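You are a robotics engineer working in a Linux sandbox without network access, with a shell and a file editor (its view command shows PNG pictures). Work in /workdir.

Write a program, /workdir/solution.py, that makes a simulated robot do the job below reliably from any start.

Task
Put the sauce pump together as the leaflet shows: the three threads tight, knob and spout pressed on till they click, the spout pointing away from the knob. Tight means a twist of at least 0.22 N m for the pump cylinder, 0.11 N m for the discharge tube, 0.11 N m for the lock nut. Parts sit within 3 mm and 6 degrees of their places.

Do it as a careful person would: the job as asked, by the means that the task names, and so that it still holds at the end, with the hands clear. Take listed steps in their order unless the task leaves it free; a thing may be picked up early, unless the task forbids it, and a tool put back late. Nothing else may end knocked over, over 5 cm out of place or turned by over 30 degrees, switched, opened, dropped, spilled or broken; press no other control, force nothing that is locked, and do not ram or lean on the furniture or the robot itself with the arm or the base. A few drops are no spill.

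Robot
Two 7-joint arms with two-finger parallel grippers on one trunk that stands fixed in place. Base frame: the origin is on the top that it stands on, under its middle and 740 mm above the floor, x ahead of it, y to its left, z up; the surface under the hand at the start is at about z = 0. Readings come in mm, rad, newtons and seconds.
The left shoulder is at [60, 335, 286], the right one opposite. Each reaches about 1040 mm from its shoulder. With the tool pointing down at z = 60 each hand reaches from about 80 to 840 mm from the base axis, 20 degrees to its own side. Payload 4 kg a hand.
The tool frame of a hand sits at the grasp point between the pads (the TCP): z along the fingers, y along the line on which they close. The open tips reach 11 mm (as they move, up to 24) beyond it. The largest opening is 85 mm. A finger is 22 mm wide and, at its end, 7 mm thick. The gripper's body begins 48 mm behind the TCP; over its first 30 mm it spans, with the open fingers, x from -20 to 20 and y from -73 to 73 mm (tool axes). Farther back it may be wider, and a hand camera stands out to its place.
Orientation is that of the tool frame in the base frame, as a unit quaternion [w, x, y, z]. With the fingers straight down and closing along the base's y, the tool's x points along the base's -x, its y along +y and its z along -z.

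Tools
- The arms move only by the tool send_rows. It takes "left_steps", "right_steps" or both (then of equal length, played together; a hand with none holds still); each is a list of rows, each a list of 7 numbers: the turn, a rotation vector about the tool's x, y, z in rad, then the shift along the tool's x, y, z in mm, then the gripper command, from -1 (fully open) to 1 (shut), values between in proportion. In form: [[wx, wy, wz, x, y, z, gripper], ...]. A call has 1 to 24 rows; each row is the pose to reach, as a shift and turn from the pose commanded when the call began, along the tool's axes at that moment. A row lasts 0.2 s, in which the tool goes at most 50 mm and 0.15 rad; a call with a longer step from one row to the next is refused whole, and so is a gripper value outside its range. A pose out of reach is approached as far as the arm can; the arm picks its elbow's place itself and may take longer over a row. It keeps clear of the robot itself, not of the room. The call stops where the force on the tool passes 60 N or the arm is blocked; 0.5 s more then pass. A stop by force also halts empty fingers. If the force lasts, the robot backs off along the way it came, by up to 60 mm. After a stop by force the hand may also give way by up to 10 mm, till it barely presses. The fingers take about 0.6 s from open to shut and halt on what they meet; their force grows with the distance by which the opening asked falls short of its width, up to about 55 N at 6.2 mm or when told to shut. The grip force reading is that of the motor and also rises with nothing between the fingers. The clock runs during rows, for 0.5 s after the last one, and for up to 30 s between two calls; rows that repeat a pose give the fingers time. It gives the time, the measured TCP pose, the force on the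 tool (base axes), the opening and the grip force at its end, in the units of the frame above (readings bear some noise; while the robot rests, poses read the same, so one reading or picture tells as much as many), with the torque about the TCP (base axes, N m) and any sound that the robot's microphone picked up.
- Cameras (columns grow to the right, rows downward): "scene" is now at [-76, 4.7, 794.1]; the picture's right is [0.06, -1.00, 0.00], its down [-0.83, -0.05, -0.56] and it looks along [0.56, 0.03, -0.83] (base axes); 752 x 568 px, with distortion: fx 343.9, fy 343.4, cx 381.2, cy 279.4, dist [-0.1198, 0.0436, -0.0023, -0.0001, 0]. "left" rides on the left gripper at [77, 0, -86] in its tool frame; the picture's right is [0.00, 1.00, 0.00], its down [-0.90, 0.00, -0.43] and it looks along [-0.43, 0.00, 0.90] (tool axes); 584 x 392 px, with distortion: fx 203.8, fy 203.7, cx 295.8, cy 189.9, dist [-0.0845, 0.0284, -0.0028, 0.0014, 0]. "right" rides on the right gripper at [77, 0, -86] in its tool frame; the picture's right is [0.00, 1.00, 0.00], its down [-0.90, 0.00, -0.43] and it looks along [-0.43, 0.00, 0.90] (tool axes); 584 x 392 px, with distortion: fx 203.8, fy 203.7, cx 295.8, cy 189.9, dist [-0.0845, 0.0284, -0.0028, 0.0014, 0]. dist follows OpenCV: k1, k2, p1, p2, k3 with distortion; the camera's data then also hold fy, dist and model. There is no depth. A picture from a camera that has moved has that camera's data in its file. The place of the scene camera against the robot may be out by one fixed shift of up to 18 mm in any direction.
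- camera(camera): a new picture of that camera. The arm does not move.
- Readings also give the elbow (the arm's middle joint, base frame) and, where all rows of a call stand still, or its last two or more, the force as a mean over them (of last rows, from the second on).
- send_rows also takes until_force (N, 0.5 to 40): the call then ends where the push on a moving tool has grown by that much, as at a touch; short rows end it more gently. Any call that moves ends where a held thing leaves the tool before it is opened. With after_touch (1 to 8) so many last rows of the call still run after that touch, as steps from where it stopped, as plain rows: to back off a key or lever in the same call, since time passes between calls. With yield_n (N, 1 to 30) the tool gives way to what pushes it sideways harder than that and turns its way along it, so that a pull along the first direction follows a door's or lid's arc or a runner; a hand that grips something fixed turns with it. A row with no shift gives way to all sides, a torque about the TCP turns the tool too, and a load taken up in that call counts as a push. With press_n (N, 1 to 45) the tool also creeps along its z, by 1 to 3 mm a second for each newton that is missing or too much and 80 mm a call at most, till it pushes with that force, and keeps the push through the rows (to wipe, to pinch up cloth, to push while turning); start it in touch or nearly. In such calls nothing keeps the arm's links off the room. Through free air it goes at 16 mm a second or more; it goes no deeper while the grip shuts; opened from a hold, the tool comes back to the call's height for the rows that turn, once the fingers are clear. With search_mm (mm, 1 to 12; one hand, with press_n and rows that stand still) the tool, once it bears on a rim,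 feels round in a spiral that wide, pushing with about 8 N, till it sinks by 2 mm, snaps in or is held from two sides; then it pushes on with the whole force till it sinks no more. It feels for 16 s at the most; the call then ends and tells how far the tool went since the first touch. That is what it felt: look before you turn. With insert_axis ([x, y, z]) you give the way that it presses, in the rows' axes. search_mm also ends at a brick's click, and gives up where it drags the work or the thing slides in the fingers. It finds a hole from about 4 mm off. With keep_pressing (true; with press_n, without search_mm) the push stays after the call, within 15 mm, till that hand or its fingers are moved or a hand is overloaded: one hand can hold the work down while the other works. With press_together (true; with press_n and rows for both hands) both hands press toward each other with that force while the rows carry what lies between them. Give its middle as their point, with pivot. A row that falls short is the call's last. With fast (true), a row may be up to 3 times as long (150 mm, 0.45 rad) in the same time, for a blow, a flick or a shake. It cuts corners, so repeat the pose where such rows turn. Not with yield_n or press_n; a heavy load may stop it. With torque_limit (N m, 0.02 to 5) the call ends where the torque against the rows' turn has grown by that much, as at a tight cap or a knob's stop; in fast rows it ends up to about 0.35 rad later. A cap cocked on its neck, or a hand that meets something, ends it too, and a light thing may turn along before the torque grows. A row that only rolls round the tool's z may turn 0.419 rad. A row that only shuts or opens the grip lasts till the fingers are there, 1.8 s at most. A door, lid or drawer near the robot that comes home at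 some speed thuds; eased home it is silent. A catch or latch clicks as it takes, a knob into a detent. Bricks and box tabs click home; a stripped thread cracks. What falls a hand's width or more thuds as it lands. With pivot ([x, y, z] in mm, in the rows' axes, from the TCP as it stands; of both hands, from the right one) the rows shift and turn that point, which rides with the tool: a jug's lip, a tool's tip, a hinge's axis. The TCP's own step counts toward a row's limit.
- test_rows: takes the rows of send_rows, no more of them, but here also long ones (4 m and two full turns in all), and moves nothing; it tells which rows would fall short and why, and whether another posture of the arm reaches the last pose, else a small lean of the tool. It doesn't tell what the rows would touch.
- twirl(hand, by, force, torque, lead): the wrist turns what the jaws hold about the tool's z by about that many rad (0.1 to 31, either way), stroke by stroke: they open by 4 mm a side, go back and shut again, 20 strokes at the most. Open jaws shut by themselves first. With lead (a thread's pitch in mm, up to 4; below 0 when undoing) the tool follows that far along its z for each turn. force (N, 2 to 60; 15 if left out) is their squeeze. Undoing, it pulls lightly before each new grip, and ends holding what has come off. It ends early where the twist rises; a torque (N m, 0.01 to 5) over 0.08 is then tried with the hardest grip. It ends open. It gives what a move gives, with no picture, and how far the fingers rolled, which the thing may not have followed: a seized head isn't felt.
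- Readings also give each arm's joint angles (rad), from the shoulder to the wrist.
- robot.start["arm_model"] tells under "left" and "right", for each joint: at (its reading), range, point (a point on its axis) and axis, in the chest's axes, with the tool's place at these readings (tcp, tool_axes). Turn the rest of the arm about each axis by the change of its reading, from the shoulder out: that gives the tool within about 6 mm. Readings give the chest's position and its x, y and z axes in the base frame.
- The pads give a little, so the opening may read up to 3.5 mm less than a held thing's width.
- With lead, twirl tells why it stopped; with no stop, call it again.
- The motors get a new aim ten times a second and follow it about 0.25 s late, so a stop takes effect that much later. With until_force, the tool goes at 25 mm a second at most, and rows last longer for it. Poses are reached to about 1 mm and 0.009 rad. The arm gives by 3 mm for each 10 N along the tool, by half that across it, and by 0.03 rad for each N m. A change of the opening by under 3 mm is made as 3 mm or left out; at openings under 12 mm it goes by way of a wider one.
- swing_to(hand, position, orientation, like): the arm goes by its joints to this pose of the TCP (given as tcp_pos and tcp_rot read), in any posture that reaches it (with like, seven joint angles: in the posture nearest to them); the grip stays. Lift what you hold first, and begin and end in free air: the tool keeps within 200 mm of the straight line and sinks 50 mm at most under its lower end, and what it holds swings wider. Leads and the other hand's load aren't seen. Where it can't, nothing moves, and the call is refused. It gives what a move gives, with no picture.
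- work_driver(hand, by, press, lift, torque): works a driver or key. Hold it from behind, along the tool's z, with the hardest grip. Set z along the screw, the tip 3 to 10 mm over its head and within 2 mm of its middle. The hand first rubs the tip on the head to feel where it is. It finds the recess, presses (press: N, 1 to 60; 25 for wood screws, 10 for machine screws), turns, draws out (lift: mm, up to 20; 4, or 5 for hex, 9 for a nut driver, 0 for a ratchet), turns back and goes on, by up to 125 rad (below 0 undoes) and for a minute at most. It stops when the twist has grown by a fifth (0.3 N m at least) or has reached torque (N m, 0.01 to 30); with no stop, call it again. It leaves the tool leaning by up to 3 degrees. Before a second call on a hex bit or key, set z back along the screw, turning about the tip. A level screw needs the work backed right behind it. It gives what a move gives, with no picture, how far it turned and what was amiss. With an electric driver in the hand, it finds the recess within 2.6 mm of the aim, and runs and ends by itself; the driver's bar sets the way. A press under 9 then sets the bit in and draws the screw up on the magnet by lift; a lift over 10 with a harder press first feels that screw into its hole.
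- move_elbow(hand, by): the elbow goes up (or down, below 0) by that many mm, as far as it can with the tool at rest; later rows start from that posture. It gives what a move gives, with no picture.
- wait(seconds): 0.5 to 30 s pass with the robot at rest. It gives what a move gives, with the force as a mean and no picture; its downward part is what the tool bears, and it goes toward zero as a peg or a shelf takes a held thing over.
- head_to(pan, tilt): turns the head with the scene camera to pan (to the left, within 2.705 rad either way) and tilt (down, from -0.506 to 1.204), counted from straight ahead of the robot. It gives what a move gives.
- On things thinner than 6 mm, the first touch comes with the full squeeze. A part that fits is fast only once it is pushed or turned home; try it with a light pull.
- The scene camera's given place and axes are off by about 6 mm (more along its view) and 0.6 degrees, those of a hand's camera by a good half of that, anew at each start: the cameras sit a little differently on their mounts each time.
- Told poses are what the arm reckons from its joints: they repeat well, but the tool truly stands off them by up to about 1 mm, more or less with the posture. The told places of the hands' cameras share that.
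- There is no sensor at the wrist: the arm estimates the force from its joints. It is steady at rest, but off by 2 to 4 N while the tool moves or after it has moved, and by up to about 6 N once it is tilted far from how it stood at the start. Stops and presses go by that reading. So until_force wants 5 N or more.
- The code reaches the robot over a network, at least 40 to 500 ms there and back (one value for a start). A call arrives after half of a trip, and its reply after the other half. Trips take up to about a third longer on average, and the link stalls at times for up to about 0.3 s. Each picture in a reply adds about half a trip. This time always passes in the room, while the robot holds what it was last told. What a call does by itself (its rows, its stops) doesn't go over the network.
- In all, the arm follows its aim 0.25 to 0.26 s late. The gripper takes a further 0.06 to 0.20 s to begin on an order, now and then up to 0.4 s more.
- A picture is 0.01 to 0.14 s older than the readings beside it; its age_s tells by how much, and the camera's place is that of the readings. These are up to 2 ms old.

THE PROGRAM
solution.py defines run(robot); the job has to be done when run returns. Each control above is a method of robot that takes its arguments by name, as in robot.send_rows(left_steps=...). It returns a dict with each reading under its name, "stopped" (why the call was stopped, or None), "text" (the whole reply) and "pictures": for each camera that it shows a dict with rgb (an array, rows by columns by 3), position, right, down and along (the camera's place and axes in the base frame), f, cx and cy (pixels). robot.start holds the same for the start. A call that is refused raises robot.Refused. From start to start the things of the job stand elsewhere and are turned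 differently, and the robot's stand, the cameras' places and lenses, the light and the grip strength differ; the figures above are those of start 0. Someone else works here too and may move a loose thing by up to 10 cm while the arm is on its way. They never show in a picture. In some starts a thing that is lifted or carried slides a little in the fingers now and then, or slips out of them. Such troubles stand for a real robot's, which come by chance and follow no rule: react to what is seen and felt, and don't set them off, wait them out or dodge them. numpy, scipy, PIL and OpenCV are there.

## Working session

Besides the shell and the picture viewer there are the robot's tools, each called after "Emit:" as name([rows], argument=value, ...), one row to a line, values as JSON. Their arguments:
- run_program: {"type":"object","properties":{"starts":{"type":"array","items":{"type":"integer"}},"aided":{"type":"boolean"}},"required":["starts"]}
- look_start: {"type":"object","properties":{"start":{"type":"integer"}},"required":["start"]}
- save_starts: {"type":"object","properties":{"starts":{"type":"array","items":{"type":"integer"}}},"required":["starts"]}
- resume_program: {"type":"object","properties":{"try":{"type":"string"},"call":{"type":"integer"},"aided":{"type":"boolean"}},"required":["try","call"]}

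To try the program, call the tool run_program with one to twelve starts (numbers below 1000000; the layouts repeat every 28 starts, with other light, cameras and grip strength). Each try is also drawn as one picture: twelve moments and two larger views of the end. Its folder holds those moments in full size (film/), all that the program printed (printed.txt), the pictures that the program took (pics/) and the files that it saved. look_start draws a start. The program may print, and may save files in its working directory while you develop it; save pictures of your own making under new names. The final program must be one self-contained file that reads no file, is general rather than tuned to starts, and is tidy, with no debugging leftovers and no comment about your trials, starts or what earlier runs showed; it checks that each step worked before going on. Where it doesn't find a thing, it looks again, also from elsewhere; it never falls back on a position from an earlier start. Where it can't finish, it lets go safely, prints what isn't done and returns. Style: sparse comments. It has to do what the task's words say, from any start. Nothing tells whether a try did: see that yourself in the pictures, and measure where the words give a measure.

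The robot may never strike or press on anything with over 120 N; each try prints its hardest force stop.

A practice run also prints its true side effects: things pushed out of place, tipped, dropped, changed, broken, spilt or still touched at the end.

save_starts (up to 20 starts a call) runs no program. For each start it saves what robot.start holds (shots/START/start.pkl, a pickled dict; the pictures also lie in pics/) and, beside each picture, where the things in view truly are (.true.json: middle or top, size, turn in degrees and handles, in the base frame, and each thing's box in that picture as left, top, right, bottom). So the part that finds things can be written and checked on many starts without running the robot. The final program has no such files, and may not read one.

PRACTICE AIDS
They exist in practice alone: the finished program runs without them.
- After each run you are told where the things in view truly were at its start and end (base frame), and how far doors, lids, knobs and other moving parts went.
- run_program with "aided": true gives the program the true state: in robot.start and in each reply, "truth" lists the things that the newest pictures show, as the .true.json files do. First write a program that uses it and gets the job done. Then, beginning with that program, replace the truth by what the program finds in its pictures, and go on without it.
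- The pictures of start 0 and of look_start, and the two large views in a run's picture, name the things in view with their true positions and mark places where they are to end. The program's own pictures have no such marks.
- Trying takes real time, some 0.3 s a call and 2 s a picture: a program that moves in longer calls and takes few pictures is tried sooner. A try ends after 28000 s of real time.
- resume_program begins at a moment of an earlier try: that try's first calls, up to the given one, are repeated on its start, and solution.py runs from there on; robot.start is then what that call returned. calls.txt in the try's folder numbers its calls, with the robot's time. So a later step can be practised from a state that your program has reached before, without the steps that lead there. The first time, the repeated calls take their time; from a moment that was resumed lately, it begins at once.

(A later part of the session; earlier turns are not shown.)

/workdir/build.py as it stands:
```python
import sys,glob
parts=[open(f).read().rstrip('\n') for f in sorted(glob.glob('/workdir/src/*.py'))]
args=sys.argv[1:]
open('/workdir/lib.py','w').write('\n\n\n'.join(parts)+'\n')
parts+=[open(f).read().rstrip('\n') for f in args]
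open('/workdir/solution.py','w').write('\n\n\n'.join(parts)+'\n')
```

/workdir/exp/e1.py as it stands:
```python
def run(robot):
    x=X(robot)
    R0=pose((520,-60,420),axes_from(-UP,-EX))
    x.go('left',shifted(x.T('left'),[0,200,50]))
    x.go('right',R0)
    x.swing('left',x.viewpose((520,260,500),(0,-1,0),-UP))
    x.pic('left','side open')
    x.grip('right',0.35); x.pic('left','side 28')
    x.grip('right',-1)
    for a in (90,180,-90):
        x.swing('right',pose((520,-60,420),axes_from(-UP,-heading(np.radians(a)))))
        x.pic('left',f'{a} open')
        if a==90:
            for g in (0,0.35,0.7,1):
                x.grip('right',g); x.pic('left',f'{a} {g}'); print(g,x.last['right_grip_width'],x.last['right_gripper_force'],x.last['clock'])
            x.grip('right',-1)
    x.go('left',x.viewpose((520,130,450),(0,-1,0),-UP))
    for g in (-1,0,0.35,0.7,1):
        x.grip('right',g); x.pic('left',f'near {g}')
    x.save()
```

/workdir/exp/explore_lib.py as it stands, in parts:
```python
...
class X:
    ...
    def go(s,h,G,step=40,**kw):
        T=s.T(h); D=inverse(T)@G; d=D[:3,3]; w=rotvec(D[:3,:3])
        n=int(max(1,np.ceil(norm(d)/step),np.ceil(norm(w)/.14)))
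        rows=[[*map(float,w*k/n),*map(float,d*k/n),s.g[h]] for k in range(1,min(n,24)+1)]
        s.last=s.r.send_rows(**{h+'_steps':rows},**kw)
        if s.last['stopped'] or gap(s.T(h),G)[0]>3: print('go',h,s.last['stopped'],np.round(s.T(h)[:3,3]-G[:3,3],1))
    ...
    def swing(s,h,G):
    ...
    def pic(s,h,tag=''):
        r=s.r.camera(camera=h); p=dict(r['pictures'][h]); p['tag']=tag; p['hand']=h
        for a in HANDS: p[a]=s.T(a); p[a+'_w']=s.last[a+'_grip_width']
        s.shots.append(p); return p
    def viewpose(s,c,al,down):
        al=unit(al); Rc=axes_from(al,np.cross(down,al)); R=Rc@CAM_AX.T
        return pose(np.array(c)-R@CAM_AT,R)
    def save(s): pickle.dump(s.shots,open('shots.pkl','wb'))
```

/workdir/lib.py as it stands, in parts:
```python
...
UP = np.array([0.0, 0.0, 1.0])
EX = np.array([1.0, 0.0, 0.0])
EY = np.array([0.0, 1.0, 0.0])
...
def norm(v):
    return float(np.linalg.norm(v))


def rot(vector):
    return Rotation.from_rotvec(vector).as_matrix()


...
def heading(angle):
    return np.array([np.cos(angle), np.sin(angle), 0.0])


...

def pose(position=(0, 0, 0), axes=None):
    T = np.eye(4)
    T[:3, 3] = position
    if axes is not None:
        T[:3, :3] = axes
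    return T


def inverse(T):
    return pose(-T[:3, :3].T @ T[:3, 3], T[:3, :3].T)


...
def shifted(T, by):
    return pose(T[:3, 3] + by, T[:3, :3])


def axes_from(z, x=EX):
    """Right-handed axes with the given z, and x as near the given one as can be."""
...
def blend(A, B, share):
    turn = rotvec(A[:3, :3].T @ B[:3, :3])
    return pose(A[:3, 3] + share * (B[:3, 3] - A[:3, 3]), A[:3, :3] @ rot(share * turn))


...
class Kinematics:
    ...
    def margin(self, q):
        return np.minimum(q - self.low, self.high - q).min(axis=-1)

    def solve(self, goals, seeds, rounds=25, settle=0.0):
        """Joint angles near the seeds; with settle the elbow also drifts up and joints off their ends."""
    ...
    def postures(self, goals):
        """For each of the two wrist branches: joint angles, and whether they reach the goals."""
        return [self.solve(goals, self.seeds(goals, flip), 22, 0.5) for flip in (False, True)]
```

Emit:
run_program(starts=[0])

```text
start 0: the program ran to its end; ended at 51 s after 33 calls; force stops 0; side effects: none; picture: runs/006_start0/film.png
truly, at the start (base frame, mm): large valve ball middle [496.0, 169.0, 20.0], turned 116.0 degrees; small valve ball middle [296.0, -35.0, 7.0], turned -10.0 degrees; cylinder seal middle [651.0, -28.0, 23.0], turned 135.0 degrees; plunger middle [651.0, -170.0, 96.0], turned -152.0 degrees; bridge plate middle [435.0, 230.0, 24.0], turned 135.0 degrees; guide bush middle [648.0, 74.0, 20.0], turned 135.0 degrees; gauging collar middle [752.0, -108.0, 22.0], turned 135.0 degrees; gauging collar middle [706.0, -154.0, 22.0], turned 135.0 degrees; return spring middle [538.0, -167.0, 37.0], turned 110.0 degrees; spring washer middle [516.0, 106.0, 24.0], turned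 135.0 degrees; pump cylinder middle [588.0, -62.0, 33.0], turned -71.0 degrees; discharge tube middle [624.0, -96.0, 25.0], turned -75.0 degrees; lock nut middle [332.0, 60.0, 18.0], turned -134.0 degrees; pump knob middle [347.0, 165.0, 28.0], turned -57.0 degrees; pump spout middle [243.0, 91.0, 20.0], turned 24.0 degrees; sauce pump leaflet middle [354.0, -260.0, 133.0], turned 131.0 degrees
truly, at the end (base frame, mm): large valve ball middle [496.0, 169.0, 20.0], turned 116.0 degrees; small valve ball middle [296.0, -35.0, 7.0], turned -10.0 degrees; cylinder seal middle [651.0, -28.0, 23.0], turned 135.0 degrees; plunger middle [651.0, -170.0, 96.0], turned -152.0 degrees; bridge plate middle [435.0, 230.0, 24.0], turned 135.0 degrees; guide bush middle [648.0, 74.0, 20.0], turned 135.0 degrees; gauging collar middle [752.0, -108.0, 22.0], turned 135.0 degrees; gauging collar middle [706.0, -154.0, 22.0], turned 135.0 degrees; return spring middle [538.0, -167.0, 37.0], turned 110.0 degrees; spring washer middle [516.0, 106.0, 24.0], turned 135.0 degrees; pump cylinder middle [588.0, -62.0, 33.0], turned -71.0 degrees; discharge tube middle [624.0, -96.0, 25.0], turned -75.0 degrees; lock nut middle [332.0, 60.0, 18.0], turned -134.0 degrees; pump knob middle [347.0, 165.0, 28.0], turned -57.0 degrees; pump spout middle [243.0, 91.0, 20.0], turned 24.0 degrees; pump body middle [484.0, -10.0, 25.0], turned 135.0 degrees
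refused it found no way there; nothing moved
swing right None [0.412 0.003] [ 0.01 -0.    0.03  0.01 -0.01 -0.    0.01] 21.3
0 42.7 0.0 22.7
0.35 27.6 0.0 24.4
0.7 12.7 0.0 25.6
1 0.0 43.9 26.9
swing right None [0.374 0.003] [-0.01  0.   -0.03 -0.    0.02  0.   -0.01] 34.1
swing right None [0.458 0.005] [-0.01 -0.   -0.03  0.    0.02 -0.   -0.01] 39.7
```

```bash
cd /workdir; python3 - <<'E'
s=open('exp/e1.py').read()
s=s.replace("x.swing('left',x.viewpose((520,260,500),(0,-1,0),-UP))","x.go('left',x.viewpose((520,200,520),(0,-1,0),-UP))")
s=s[:s.index("    x.go('left',x.viewpose((520,130")]+"    x.save()\n"
open('exp/e1.py','w').write(s)
E
python3 build.py exp/explore_lib.py exp/e1.py
```

```text
(no output)
```

Emit:
run_program(starts=[0])

```text
start 0: the program ran to its end; ended at 44 s after 22 calls; force stops 0; side effects: none; picture: runs/007_start0/film.png
truly, at the start (base frame, mm): large valve ball middle [496.0, 169.0, 20.0], turned 116.0 degrees; small valve ball middle [296.0, -35.0, 7.0], turned -10.0 degrees; cylinder seal middle [651.0, -28.0, 23.0], turned 135.0 degrees; plunger middle [651.0, -170.0, 96.0], turned -152.0 degrees; bridge plate middle [435.0, 230.0, 24.0], turned 135.0 degrees; guide bush middle [648.0, 74.0, 20.0], turned 135.0 degrees; gauging collar middle [752.0, -108.0, 22.0], turned 135.0 degrees; gauging collar middle [706.0, -154.0, 22.0], turned 135.0 degrees; return spring middle [538.0, -167.0, 37.0], turned 110.0 degrees; spring washer middle [516.0, 106.0, 24.0], turned 135.0 degrees; pump cylinder middle [588.0, -62.0, 33.0], turned -71.0 degrees; discharge tube middle [624.0, -96.0, 25.0], turned -75.0 degrees; lock nut middle [332.0, 60.0, 18.0], turned -134.0 degrees; pump knob middle [347.0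, 165.0, 28.0], turned -57.0 degrees; pump spout middle [243.0, 91.0, 20.0], turned 24.0 degrees; sauce pump leaflet middle [354.0, -260.0, 133.0], turned 131.0 degrees
truly, at the end (base frame, mm): large valve ball middle [496.0, 169.0, 20.0], turned 116.0 degrees; small valve ball middle [296.0, -35.0, 7.0], turned -10.0 degrees; cylinder seal middle [651.0, -28.0, 23.0], turned 135.0 degrees; plunger middle [651.0, -170.0, 96.0], turned -152.0 degrees; bridge plate middle [435.0, 230.0, 24.0], turned 135.0 degrees; guide bush middle [648.0, 74.0, 20.0], turned 135.0 degrees; gauging collar middle [752.0, -108.0, 22.0], turned 135.0 degrees; gauging collar middle [706.0, -154.0, 22.0], turned 135.0 degrees; return spring middle [538.0, -167.0, 37.0], turned 110.0 degrees; spring washer middle [516.0, 106.0, 24.0], turned 135.0 degrees; pump cylinder middle [588.0, -62.0, 33.0], turned -71.0 degrees; discharge tube middle [624.0, -96.0, 25.0], turned -75.0 degrees; lock nut middle [332.0, 60.0, 18.0], turned -134.0 degrees; pump knob middle [347.0, 165.0, 28.0], turned -57.0 degrees; pump spout middle [243.0, 91.0, 20.0], turned 24.0 degrees; pump body middle [484.0, -10.0, 25.0], turned 135.0 degrees
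swing right None [0.574 0.004] [ 0.02  0.    0.04 -0.   -0.02  0.    0.01] 24.9
0 42.7 0.0 26.4
0.35 27.6 0.1 27.9
0.7 12.7 0.0 29.1
1 0.0 44.0 30.6
swing right None [0.51  0.002] [-0.    0.   -0.01 -0.01  0.    0.   -0.  ] 37.9
swing right None [0.332 0.005] [-0.02 -0.   -0.05  0.    0.03 -0.   -0.01] 43.4
```

```bash
cd /workdir; cat > dv.py <<'E'
from lib import *
import pickle
def proj(p,P):
    d=np.asarray(P,float)-p['position']; x=d@p['right']; y=d@p['down']; z=np.maximum(d@p['along'],1e-3)
    x=x/z;y=y/z;k1,k2,p1,p2,k3=p['dist'];r=x*x+y*y;s=1+r*(k1+k2*r)
    return np.stack([p['f']*(x*s+2*p1*x*y+p2*(r+2*x*x))+p['cx'],p['fy']*(y*s+p1*(r+2*y*y)+2*p2*x*y)+p['cy']],-1)
def rect(p,o,a,b,ar,br,sc,grid=20):
    A,B=np.meshgrid(np.arange(ar[0],ar[1],1/sc),np.arange(br[0],br[1],1/sc))
    uv=proj(p,o+A[...,None]*a+B[...,None]*b).astype(np.float32)
    im=cv2.remap(p['rgb'][...,::-1].copy(),uv[...,0],uv[...,1],cv2.INTER_CUBIC)
    if grid:
        ov=im.copy()
        for t in range(-1000,1000,grid):
            if ar[0]<t<ar[1]:
                x=int((t-ar[0])*sc); cv2.line(ov,(x,0),(x,9999),(0,255,0),1); cv2.putText(im,str(t),(x-8,12),0,.35,(0,255,255)); cv2.putText(ov,str(t),(x-8,12),0,.35,(0,255,255))
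            if br[0]<t<br[1]:
                y=int((t-br[0])*sc); cv2.line(ov,(0,y),(9999,y),(0,255,0),1); cv2.putText(im,str(t),(0,y+4),0,.35,(0,255,255)); cv2.putText(ov,str(t),(0,y+4),0,.35,(0,255,255))
        im=cv2.addWeighted(im,.75,ov,.25,0)
    return im
def sheet(ims,n,path):
    h=max(i.shape[0] for i in ims); w=max(i.shape[1] for i in ims)
    ims=[cv2.copyMakeBorder(i,0,h-i.shape[0],0,w-i.shape[1],0) for i in ims]
    while len(ims)%n: ims.append(ims[0]*0)
    cv2.imwrite(path,np.vstack([np.hstack(ims[j:j+n]) for j in range(0,len(ims),n)]))
E
python3 - <<'E'
from dv import *
S=pickle.load(open('runs/007_start0/shots.pkl','rb'))
ims=[]
for p in S:
    if p['tag'] not in('side open','90 open','90 0.35','-90 open','90 1'): continue
    T=p['right_'] if 0 else None
E
sed -i "s/for a in HANDS: p\[a\]=s.T(a)/for a in HANDS: p['T'+a]=s.T(a)/" exp/explore_lib.py
python3 - <<'E'
from dv import *
import json,glob
S=pickle.load(open('runs/007_start0/shots.pkl','rb'))
J=[json.load(open(f)) for f in sorted(glob.glob('runs/007_start0/pics/*_left.json'))[1:]]
ims=[]
for p,j in zip(S,J):
    T=p['right']; p['right']=np.array(j['right'])
    if p['tag'] not in('side open','90 open','90 0.35','-90 open'): continue
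    a=T[:3,0] if 'side' in p['tag'] else T[:3,1]
    im=rect(p,T[:3,3],a,T[:3,2],(-110,130),(-330,40),2.0)
    ims.append(np.uint8(255*(im/255.)**.6))
sheet(ims,4,'v/a.png')
E
```

```text
(no output)
```

View /workdir/v/a.png

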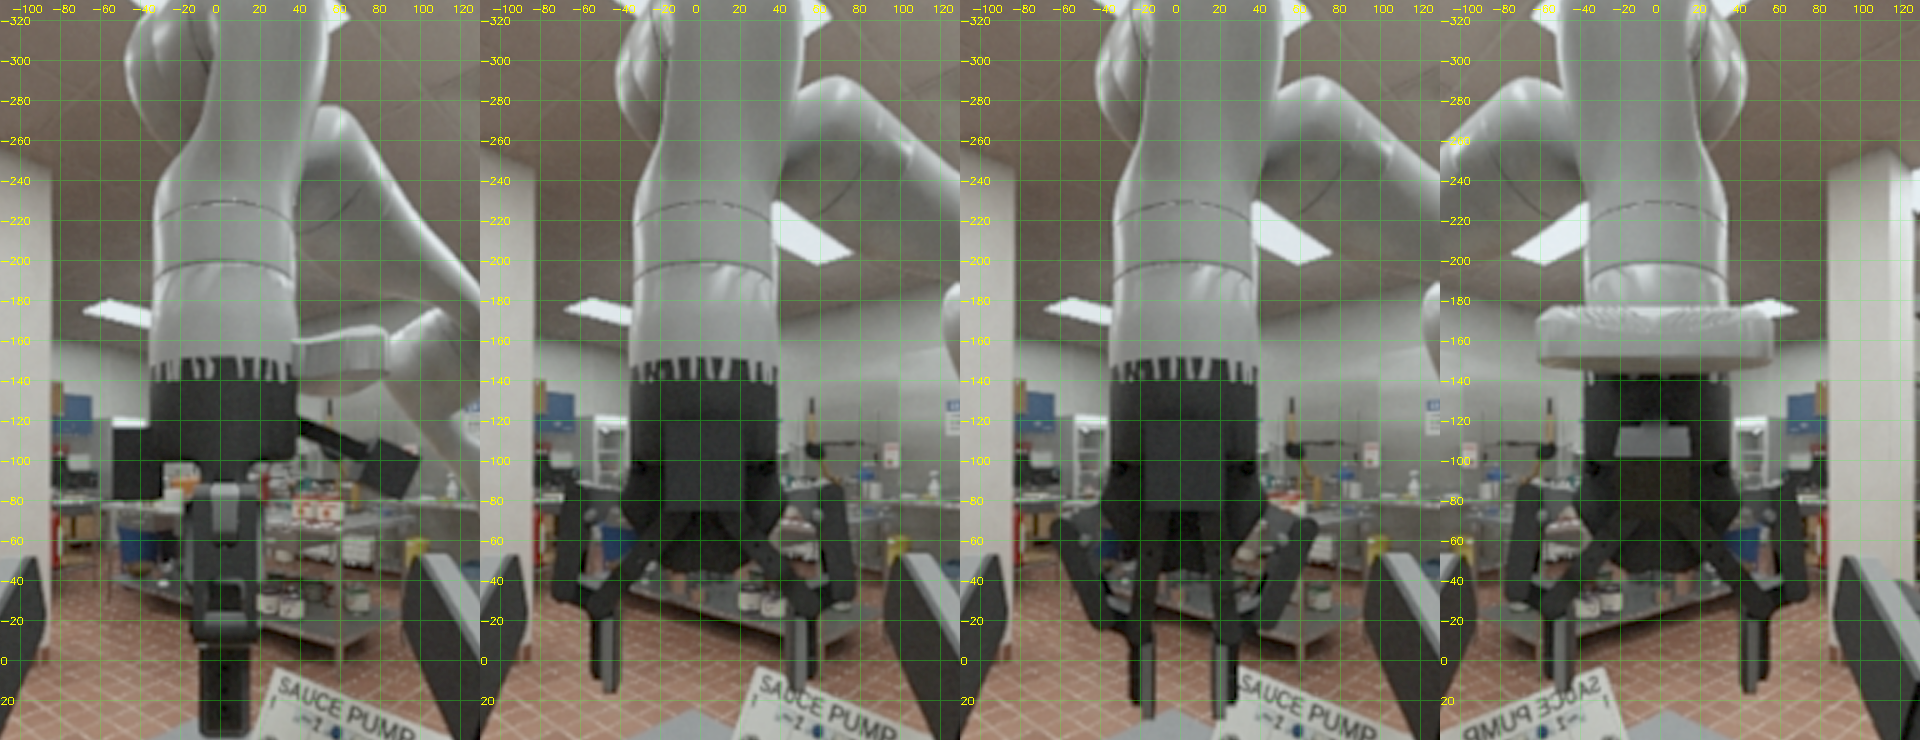

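```bash
cd /workdir; cat > src/c_collide.py <<'E'
PALM = -48.0
CAMERA_AT = np.array([77.0, 0.0, -86.0])
CAMERA_AXES = axes_from([-0.4314, 0, 0.9022], EY)


def finger_reach(opening):
    """How far the finger tips stand beyond the TCP."""
    return 24.0 - 0.92 * (57.15 - np.sqrt(57.15**2 - (opening / 2 - 4.9) ** 2))


def lattice(xs, ys, zs, radius):
    return np.array([(x, y, z, radius) for x in xs for y in ys for z in zs], float)


def chain(a, b, radius, spacing=0.8):
    count = int(np.ceil(norm(np.subtract(b, a)) / (spacing * radius))) + 1
    return np.column_stack([np.linspace(a, b, count), np.full(count, radius)])


HAND_BODY = np.vstack([
    lattice((-10, 0, 10), (-24, -12, 0, 12, 24), (-58, -72, -88), 11),
    chain((0, 0, -120), (0, 0, -250), 41, 0.5), lattice((0,), (0,), (-275, -310), 56),
    lattice((-46,), (-9, 9), (-92, -110), 14), lattice((-28, 28), (-14, 14), (-108,), 13),
    lattice((78, 86), (-5, 5), (-97,), 17), chain((45, 0, -116), (68, 0, -104), 14),
    lattice((45, 68), (-34, -12, 12, 34), (-154,), 17)])


def hand_spheres(opening):
    """The hand as spheres (x, y, z, radius) in the tool frame."""
    tip, y = finger_reach(opening), opening / 2
    knuckle = (62 + 0.04 * opening, -70 - 0.15 * opening)
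    finger = np.vstack([
        lattice((-11, 0, 11), (y, y + 7), (tip,), 0),
        lattice((-7.5, 0, 7.5), (y + 3.5,), tip - np.arange(3.5, 36, 6), 3.5),
        lattice((-7, 0, 7), (y + 8,), tip - np.arange(13, 36, 7), 4),
        *[chain((x, y + 8, tip - 44), (x, 13, -78), 8, 1.2) for x in (-12, 0, 12)],
        *[chain((x, y + 21, tip - 43), (x, knuckle[0] - 6, knuckle[1]), 9, 1.2) for x in (-8, 8)],
        *[chain((x, knuckle[0] - 6, knuckle[1]), (x, 34, -88), 9, 1.2) for x in (-6, 6)]])
    return np.vstack([finger, finger * (1, -1, 1, 1), HAND_BODY])


def carried(spheres, poses):
    """Spheres of a rigid body at each of the poses: (poses, spheres, 4)."""
    centres = spheres[:, :3] @ poses[:, :3, :3].transpose(0, 2, 1) + poses[:, None, :3, 3]
    return np.concatenate([centres, np.broadcast_to(spheres[:, 3:], centres.shape[:2] + (1,))], 2)


class Solid:
    """A box (three half sizes) or an upright cylinder (radius and half height) round the origin of T."""

    def __init__(self, T, half, margin=0.0):
        self.T, self.half, self.margin = T, np.array(half, float), margin

    def distance(self, points):
        p = np.abs((points - self.T[:3, 3]) @ self.T[:3, :3])
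        if len(self.half) == 2:
            p = np.stack([np.hypot(p[..., 0], p[..., 1]), p[..., 2]], -1)
        p = p - self.half
        return np.linalg.norm(np.maximum(p, 0), axis=-1) + np.minimum(p.max(axis=-1), 0) - self.margin


def clearance(spheres, solids, enough=40.0):
    """Least distance of each set of spheres from the solids, told up to `enough`."""
    least = np.full(len(spheres), enough)
    low = (spheres[..., :3] - spheres[..., 3:]).min(axis=1)
    high = (spheres[..., :3] + spheres[..., 3:]).max(axis=1)
    for solid in solids:
        extent = np.abs(solid.T[:3, :3]) @ solid.half[[0, -2, -1]] + solid.margin + enough
        a, b = solid.T[:3, 3] - extent, solid.T[:3, 3] + extent
        near = np.flatnonzero((low < b).all(axis=1) & (high > a).all(axis=1) & (least > -5))
        if len(near):
            s = spheres[near]
            least[near] = np.minimum(least[near], (solid.distance(s[..., :3]) - s[..., 3]).min(axis=1))
    return least
E
cat > exp/e2.py <<'E'
def obstacles0(T):
    B=pose((484,-10,0),rot(UP*np.radians(135)))
    S=[Solid(pose((500,0,-50)),(2000,2000,50)),Solid(B@pose((0,-44.5,13)),(290,140,13))]
    for t in T:
        c=np.array(t['centre'])
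        if t['name']=='sauce pump leaflet':
            L=pose((c[0],c[1],0),rot(UP*np.radians(t['yaw'])))
            S.append(Solid(L@pose((0,0,133),rot(EX*-.55)),(215,30,160),10))
        elif t['name']=='plunger': S.append(Solid(pose(c),(16,85),10))
        else: S.append(Solid(pose((c[0],c[1],0)),(max(t['size'])/2,t['foot_top_z'][1])))
    return S
def run(robot):
    x=X(robot); T=robot.start['truth']
    if isinstance(T,dict): T=sum([v if isinstance(v,list) else v['things'] for v in T.values()],[])
    S=obstacles0(T); P={t['name']:np.array(t['centre']) for t in T}; P['body']=np.array([484,-10,30.])
    H=hand_spheres(85)
    x.go('right',shifted(x.T('right'),[0,0,130]))
    x.swing('right',pose((380,-600,400),axes_from(-UP,-EY)))
    x.swing('left',pose((480,150,330),axes_from(-UP,EX)))
    def visit(h,G,tag):
        T0=x.T(h); hi=lambda T: shifted(T,[0,0,max(0,230-T[2,3])])
        def free(A,B):
            path=np.array([blend(A,B,s) for s in np.linspace(0,1,25)]); q=np.array(x.last[h+'_joint angles'])[None]
            if clearance(carried(H,path),S).min()<3: return False
            for g in path:
                q,ok=x.K[h].solve(g[None],q,4)
                if x.K[h].margin(q)[0]<.05: return False
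            return ok[0]
        if not free(T0,G):
            x.go(h,hi(T0))
            if free(x.T(h),hi(G)): x.go(h,hi(G))
            elif not x.swing(h,hi(G)): return
        x.go(h,G); x.pic(h,tag)
    def views(h,c,el,d,az,tag):
        Gs=[]
        for a in az+np.radians([0,15,-15,30,-30,45,-45,60,-60,90,-90]):
            al=heading(a)*np.cos(el)-UP*np.sin(el)
            for dd in (d,d+15,d+30,d+60):
                Gs.append(x.viewpose(c-al*dd,al,-UP*np.cos(el)-heading(a)*np.sin(el)))
        Gs=np.array(Gs); cl=clearance(carried(H,Gs),S); (q,ok),_=x.K[h].postures(Gs)
        good=np.flatnonzero((cl>8)&ok&(x.K[h].margin(q)>.15))
        if not len(good): print('none',tag); return
        k=min(good,key=lambda i:i%4*2+i//4)
        visit(h,Gs[k],tag); x.shots[-1]['c']=c
    for u in (180,0,-130):
        visit('left',pose(P['body']+heading(2.356)*u+[30,30,220],axes_from(-UP,heading(.785))),'survey')
    for n in ('pump spout','lock nut','pump knob','bridge plate','spring washer','body','guide bush','cylinder seal','pump cylinder','discharge tube','return spring','plunger'):
        views('left',P[n]+0,1.15,125,-2.2,n)
        views('left',P[n]+0,.55,125,-.6 if n not in('pump cylinder','discharge tube') else -2.0,n)
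    x.save()
E
python3 build.py exp/explore_lib.py exp/e2.py
```

```text
(no output)
```

Emit:
run_program(starts=[0], aided=true)

```text
start 0: the program ran to its end; ended at 55 s after 32 calls; force stops 0; side effects: none; picture: runs/008_start0/film.png
truly, at the start (base frame, mm): large valve ball middle [496.0, 169.0, 20.0], turned 116.0 degrees; small valve ball middle [296.0, -35.0, 7.0], turned -10.0 degrees; cylinder seal middle [651.0, -28.0, 23.0], turned 135.0 degrees; plunger middle [651.0, -170.0, 96.0], turned -152.0 degrees; bridge plate middle [435.0, 230.0, 24.0], turned 135.0 degrees; guide bush middle [648.0, 74.0, 20.0], turned 135.0 degrees; gauging collar middle [752.0, -108.0, 22.0], turned 135.0 degrees; gauging collar middle [706.0, -154.0, 22.0], turned 135.0 degrees; return spring middle [538.0, -167.0, 37.0], turned 110.0 degrees; spring washer middle [516.0, 106.0, 24.0], turned 135.0 degrees; pump cylinder middle [588.0, -62.0, 33.0], turned -71.0 degrees; discharge tube middle [624.0, -96.0, 25.0], turned -75.0 degrees; lock nut middle [332.0, 60.0, 18.0], turned -134.0 degrees; pump knob middle [347.0, 165.0, 28.0], turned -57.0 degrees; pump spout middle [243.0, 91.0, 20.0], turned 24.0 degrees; sauce pump leaflet middle [354.0, -260.0, 133.0], turned 131.0 degrees
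truly, at the end (base frame, mm): large valve ball middle [496.0, 169.0, 20.0], turned 116.0 degrees; cylinder seal middle [651.0, -28.0, 23.0], turned 135.0 degrees; plunger middle [651.0, -170.0, 96.0], turned -152.0 degrees; bridge plate middle [435.0, 230.0, 24.0], turned 135.0 degrees; guide bush middle [648.0, 74.0, 20.0], turned 135.0 degrees; gauging collar middle [752.0, -108.0, 22.0], turned 135.0 degrees; gauging collar middle [706.0, -154.0, 22.0], turned 135.0 degrees; return spring middle [538.0, -167.0, 37.0], turned 110.0 degrees; spring washer middle [516.0, 106.0, 24.0], turned 135.0 degrees; pump cylinder middle [588.0, -62.0, 33.0], turned -71.0 degrees; discharge tube middle [624.0, -96.0, 25.0], turned -75.0 degrees; lock nut middle [332.0, 60.0, 18.0], turned -134.0 degrees; pump knob middle [347.0, 165.0, 28.0], turned -57.0 degrees; pump spout middle [243.0, 91.0, 20.0], turned 24.0 degrees; pump body middle [484.0, -10.0, 25.0], turned 135.0 degrees; pump drying board middle [516.0, 21.0, 13.0], turned 135.0 degrees
swing right None [0.574 0.006] [ 0.03 -0.    0.04  0.   -0.01 -0.    0.01] 12.0
swing left None [0.447 0.007] [-0.02  0.   -0.02 -0.    0.    0.   -0.  ] 21.0
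none pump spout
none lock nut
none pump knob
none bridge plate
none spring washer
none body
none guide bush
none cylinder seal
none pump cylinder
none discharge tube
none discharge tube
none return spring
no ik
```

```bash
cd /workdir; python3 - <<'E'
from dv import *
S=pickle.load(open('runs/008_start0/shots.pkl','rb'))
ims=[]
for p in S[3:]:
    uv=proj(p,p['c']); x,y=np.int32(uv); print(p['tag'],np.round(p['position']-p['c']))
    im=cv2.copyMakeBorder(p['rgb'][...,::-1],100,100,100,100,0)[y+100-70:y+100+70,x+100-80:x+100+80]
    ims.append(cv2.resize(im,None,fx=3,fy=3,interpolation=cv2.INTER_CUBIC))
sheet(ims,4,'v/a.png')
u=heading(np.radians(135)); v=heading(np.radians(45))
sheet([rect(p,np.array([484,-10,12.]),-u,-v,(-310,310),(-200,110),1.6,50) for p in S[:3]],2,'v/b.png')
E
```

```text
pump spout [ 45.  61. 169.]
lock nut [ 45.  60. 169.]
pump knob [ 36.  51. 141.]
bridge plate [ 37.  50. 142.]
spring washer [ 44.  60. 168.]
body [ 37.  50. 142.]
guide bush [ 23.  58. 141.]
cylinder seal [ 22.  58. 142.]
pump cylinder [ 44.  60. 170.]
return spring [-87.  74. 110.]
plunger [-30. 154.  97.]
```

View /workdir/v/a.png

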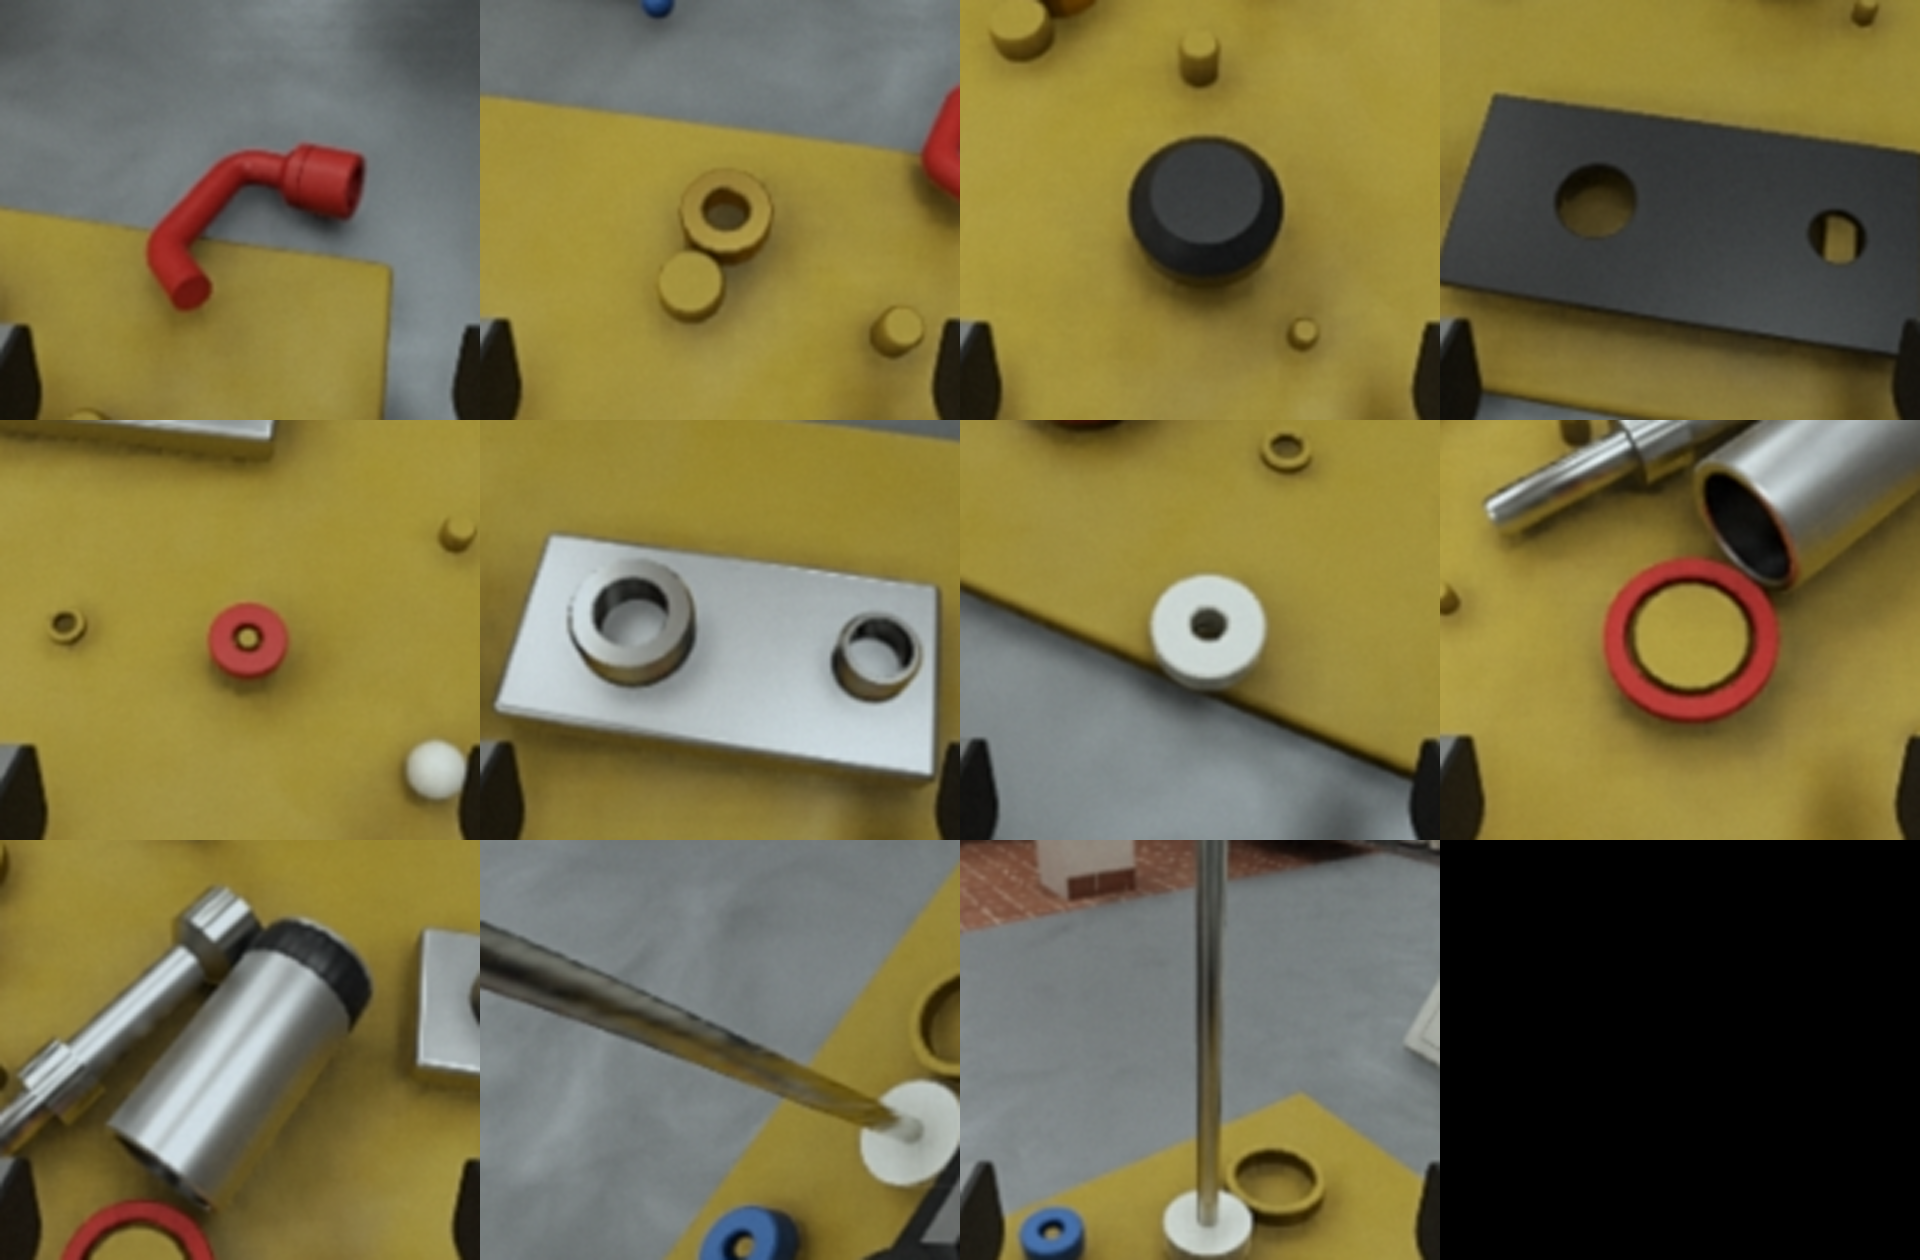

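View /workdir/v/b.png

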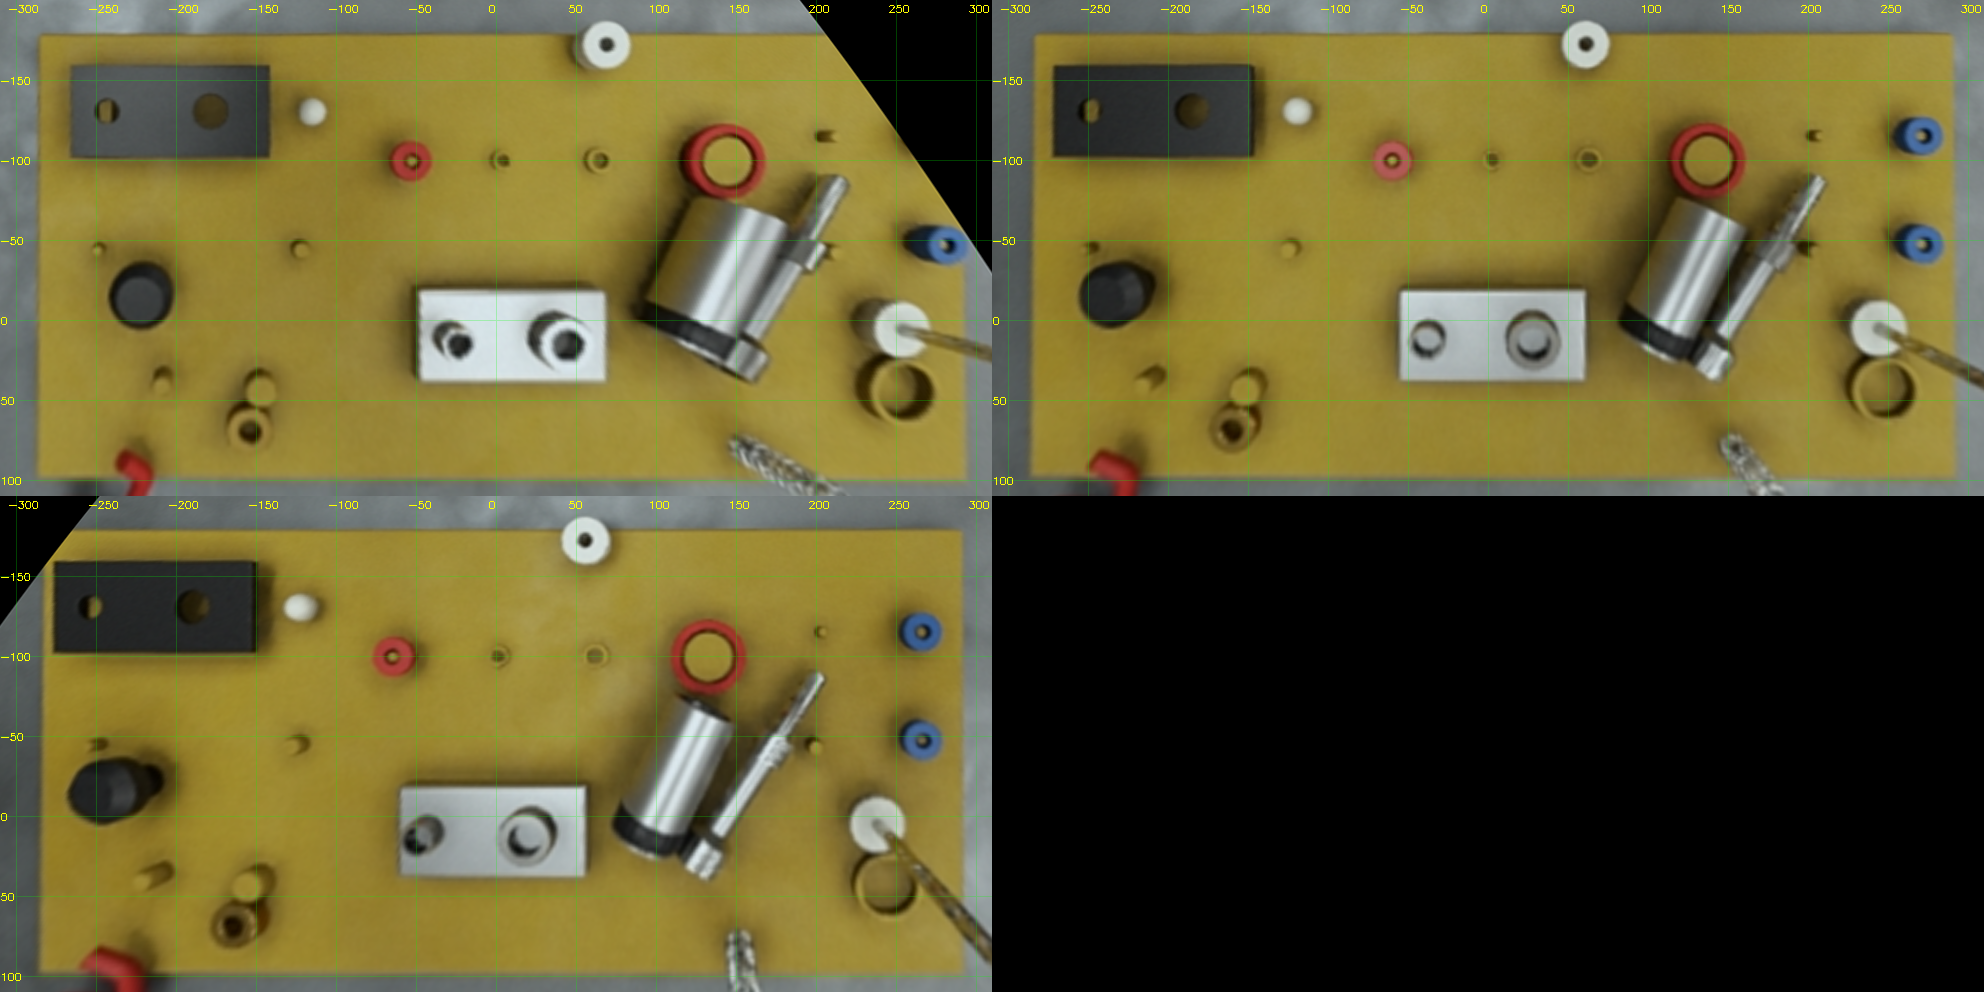

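```bash
cd /workdir; cat > exp/e3.py <<'E'
import time
def run(robot):
    x=X(robot); h='left'; np.set_printoptions(suppress=True,linewidth=200)
    x.go('right',shifted(x.T('right'),[0,0,130]))
    t=time.time(); x.swing(h,pose((480,150,330),axes_from(-UP,EX))); print('real',time.time()-t)
    def trk(G):
        q=np.array(x.last[h+'_joint angles'])[None]; A=x.T(h)
        for s in np.linspace(0,1,20): q,ok=x.K[h].solve(blend(A,G,s)[None],q,3)
        t=time.time(); c=x.last['clock']; x.go(h,G); print('pred',q[0].round(2),'got',np.round(x.last[h+'_joint angles'],2),(x.T(h)[:3,3]-G[:3,3]).round(1),'real %.1f sim %.1f'%(time.time()-t,x.last['clock']-c))
    trk(pose((600,0,250),axes_from(-UP,EY)))
    trk(pose((300,200,250),axes_from(-UP,EX)))
    trk(pose((400,100,250),axes_from(-UP+EX*.7-EY*.7,EX)))
    trk(pose((400,100,250),axes_from(-UP-EX*.7-EY*.7,EX)))
    trk(pose((400,100,250),axes_from(-UP+EX*.7+EY*.7,EX)))
    trk(pose((480,150,330),axes_from(-UP,EX)))
    P=np.array([484,-10,0])+heading(2.356)*90+heading(.785)*40
    trk(pose(P+UP*70,axes_from(-UP,heading(2.356))))
    def row(d,g=-1,n=1,**kw):
        T=x.T(h); c=x.last['clock']; x.last=robot.send_rows(left_steps=[[0,0,0,*[float(a*k/n) for a in d],g] for k in range(1,n+1)],**kw)
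        print(d,kw,'->',(inverse(T)@x.T(h))[:3,3].round(2),'z',x.T(h)[2,3],x.last['left_wrist_force'],x.last['stopped'],'w',x.last['left_grip_width'],'dt %.1f'%(x.last['clock']-c))
    for d in ((0,0,0),(0,0,0),(.3,0,0),(.3,0,0),(.3,0,0),(-.3,0,0),(-.3,0,0),(-.3,0,0),(0,.5,0),(0,.5,0),(0,-.5,0),(0,-.5,0),(2,0,0),(-2,0,0),(0,0,2),(0,0,-2)): row(d)
    for g in (1,.6,0.2,-.3):
        row((0,0,0),g); row((0,0,50),g,20,until_force=6)
        if g==1: print(x.last['text'])
        row((0,0,0),g,3); row((0,0,2),g,2); row((0,0,-2),g,2); row((0,0,-2),g,2); row((0,0,-2),g,2); row((0,0,-20),g,2)
    row((0,0,0),1); row((0,0,0),1,10,press_n=10); print(x.last['text'][:300]); row((0,0,0),1,3); row((0,0,-20),1,2)
    row((0,0,0),1,3,press_n=10,search_mm=3); print({k:v for k,v in x.last.items() if not k.startswith(('left','right','text'))}); print(x.last['text'][:400]);row((0,0,-20),1,2)
    x.last=robot.twirl(hand=h,by=2.0,force=15,torque=.3,lead=2.0); print({k:v for k,v in x.last.items() if not k.startswith(('right','text'))})
E
python3 build.py exp/explore_lib.py exp/e3.py
```

```text
(no output)
```

Emit:
run_program(starts=[0])

```text
start 0: the program ran to its end; ended at 117 s after 64 calls; force stops 0; side effects: none; picture: runs/009_start0/film.png
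truly, at the start (base frame, mm): large valve ball middle [496.0, 169.0, 20.0], turned 116.0 degrees; small valve ball middle [296.0, -35.0, 7.0], turned -10.0 degrees; cylinder seal middle [651.0, -28.0, 23.0], turned 135.0 degrees; plunger middle [651.0, -170.0, 96.0], turned -152.0 degrees; bridge plate middle [435.0, 230.0, 24.0], turned 135.0 degrees; guide bush middle [648.0, 74.0, 20.0], turned 135.0 degrees; gauging collar middle [752.0, -108.0, 22.0], turned 135.0 degrees; gauging collar middle [706.0, -154.0, 22.0], turned 135.0 degrees; return spring middle [538.0, -167.0, 37.0], turned 110.0 degrees; spring washer middle [516.0, 106.0, 24.0], turned 135.0 degrees; pump cylinder middle [588.0, -62.0, 33.0], turned -71.0 degrees; discharge tube middle [624.0, -96.0, 25.0], turned -75.0 degrees; lock nut middle [332.0, 60.0, 18.0], turned -134.0 degrees; pump knob middle [347.0, 165.0, 28.0], turned -57.0 degrees; pump spout middle [243.0, 91.0, 20.0], turned 24.0 degrees; sauce pump leaflet middle [354.0, -260.0, 133.0], turned 131.0 degrees
truly, at the end (base frame, mm): large valve ball middle [496.0, 169.0, 20.0], turned 116.0 degrees; small valve ball middle [296.0, -35.0, 7.0], turned -10.0 degrees; cylinder seal middle [651.0, -28.0, 23.0], turned 135.0 degrees; plunger middle [651.0, -170.0, 96.0], turned -152.0 degrees; bridge plate middle [435.0, 230.0, 24.0], turned 135.0 degrees; guide bush middle [648.0, 74.0, 20.0], turned 135.0 degrees; gauging collar middle [752.0, -108.0, 22.0], turned 135.0 degrees; gauging collar middle [706.0, -154.0, 22.0], turned 135.0 degrees; return spring middle [538.0, -167.0, 37.0], turned 110.0 degrees; spring washer middle [516.0, 106.0, 24.0], turned 135.0 degrees; pump cylinder middle [588.0, -62.0, 33.0],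 turned -71.0 degrees; discharge tube middle [624.0, -96.0, 25.0], turned -75.0 degrees; lock nut middle [332.0, 59.0, 18.0], turned -134.0 degrees; pump knob middle [347.0, 165.0, 28.0], turned -57.0 degrees; pump spout middle [243.0, 91.0, 20.0], turned 24.0 degrees; pump drying board middle [516.0, 21.0, 13.0], turned 135.0 degrees
 dt 1.2
(0, 0, 2) {} -> [-0.    0.14  0.2 ] z 32.0 [0.0, 0.3, 3.6] None w 55.9 dt 1.1
(0, 0, -2) {} -> [ 0.  -0.  -0.1] z 32.1 [0.9, -0.5, 0.0] None w 55.9 dt 1.0
(0, 0, -2) {} -> [ 0.22  0.08 -2.2 ] z 34.3 [1.2, -0.6, -1.4] None w 55.9 dt 1.1
(0, 0, -2) {} -> [ 0.01  0.01 -1.9 ] z 36.2 [0.7, -1.3, -1.1] None w 55.9 dt 1.1
(0, 0, -20) {} -> [ -0.07  -0.36 -20.3 ] z 56.5 [-0.5, -0.5, -1.2] None w 55.9 dt 1.0
(0, 0, 0) {} -> [0.63 0.35 0.5 ] z 56.0 [0.2, -0.5, -1.2] None w 0.0 dt 1.3
(0, 0, 0) {'press_n': 10} -> [-0.14 -0.27 20.2 ] z 35.8 [-2.3, 0.9, 9.2] None w 0.0 dt 2.6
clock: 93.1
left_tcp_pos: [449.0, 83.4, 35.8]
left_tcp_rot: [0.0, 0.379, 0.925, 0.001]
left_wrist_force: [-2.3, 0.9, 9.2]
left_mean force: [-1.52, 0.14, 5.51]
left_torque: [0.03, 0.17, 0.16]
left_grip_width: 0.0
left_gripper_force: 44.8
left_joint angles: [1.126, 0.899, 0.913, 1.822, -0.906, 0.904, 
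(0, 0, 0) {} -> [0. 0. 0.] z 35.8 [-2.2, 0.7, 9.1] None w 0.0 dt 1.3
(0, 0, -20) {} -> [  0.15  -0.11 -15.8 ] z 51.6 [0.1, -2.2, -0.9] None w 0.0 dt 1.0
(0, 0, 0) {'press_n': 10, 'search_mm': 3} -> [-0.87 -0.63 15.5 ] z 36.1 [4.4, -2.2, 6.2] None w 0.0 dt 18.1
{'stopped': None, 'clock': 113.5, 'the left tool went since the first touch': [-0.1, -1.3, 0.0], 'chest position': [-0.1, 0.0, 285.8], 'chest axes': [[1.0, 0.0, 0.0001], [0.0, 1.0, 0.0], [-0.0001, 0.0, 1.0]], 'head pan, tilt': [0.056, 0.981], 'pictures': {}}
clock: 113.5
left_tcp_pos: [449.0, 82.4, 36.1]
left_tcp_rot: [0.003, 0.379, 0.926, 0.004]
left_wrist_force: [4.4, -2.2, 6.2]
left_mean force: [2.25, -0.84, 6.79]
left_torque: [0.35, 0.15, 0.12]
left_grip_width: 0.0
left_gripper_force: 43.8
left_joint angles: [1.129, 0.894, 0.906, 1.826, -0.901, 0.89, -2.152]
left_elbow: [209.0, 34.0, 544.9]
right_tcp_pos: [503.1, -205.9, 381.3]
right_tcp_rot: [0.0
(0, 0, -20) {} -> [  2.46  -3.15 -15.54] z 51.6 [0.2, -1.1, -0.4] None w 0.0 dt 1.1
{'stopped': 'the jaws are shut, and hold nothing', 'clock': 116.7, 'left_tcp_pos': [445.1, 81.9, 51.2], 'left_tcp_rot': [-0.001, 0.38, 0.925, 0.002], 'left_wrist_force': [0.4, -1.0, -0.4], 'left_mean force': [0.24, -1.1, -0.35], 'left_torque': [0.1, 0.22, 0.06], 'left_grip_width': 0.0, 'left_gripper_force': 43.6, 'left_joint angles': [1.145, 0.867, 0.929, 1.82, -0.866, 0.923, -2.178], 'left_elbow': [200.9, 38.0, 553.8], 'chest position': [-0.1, 0.0, 285.8], 'chest axes': [[1.0, 0.0, 0.0], [0.0, 1.0, 0.0], [0.0, 0.0, 1.0]], 'head pan, tilt': [0.056, 0.981], 'fingers rolled': 0.0, 'strokes': 0, 'pictures': {}}
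```

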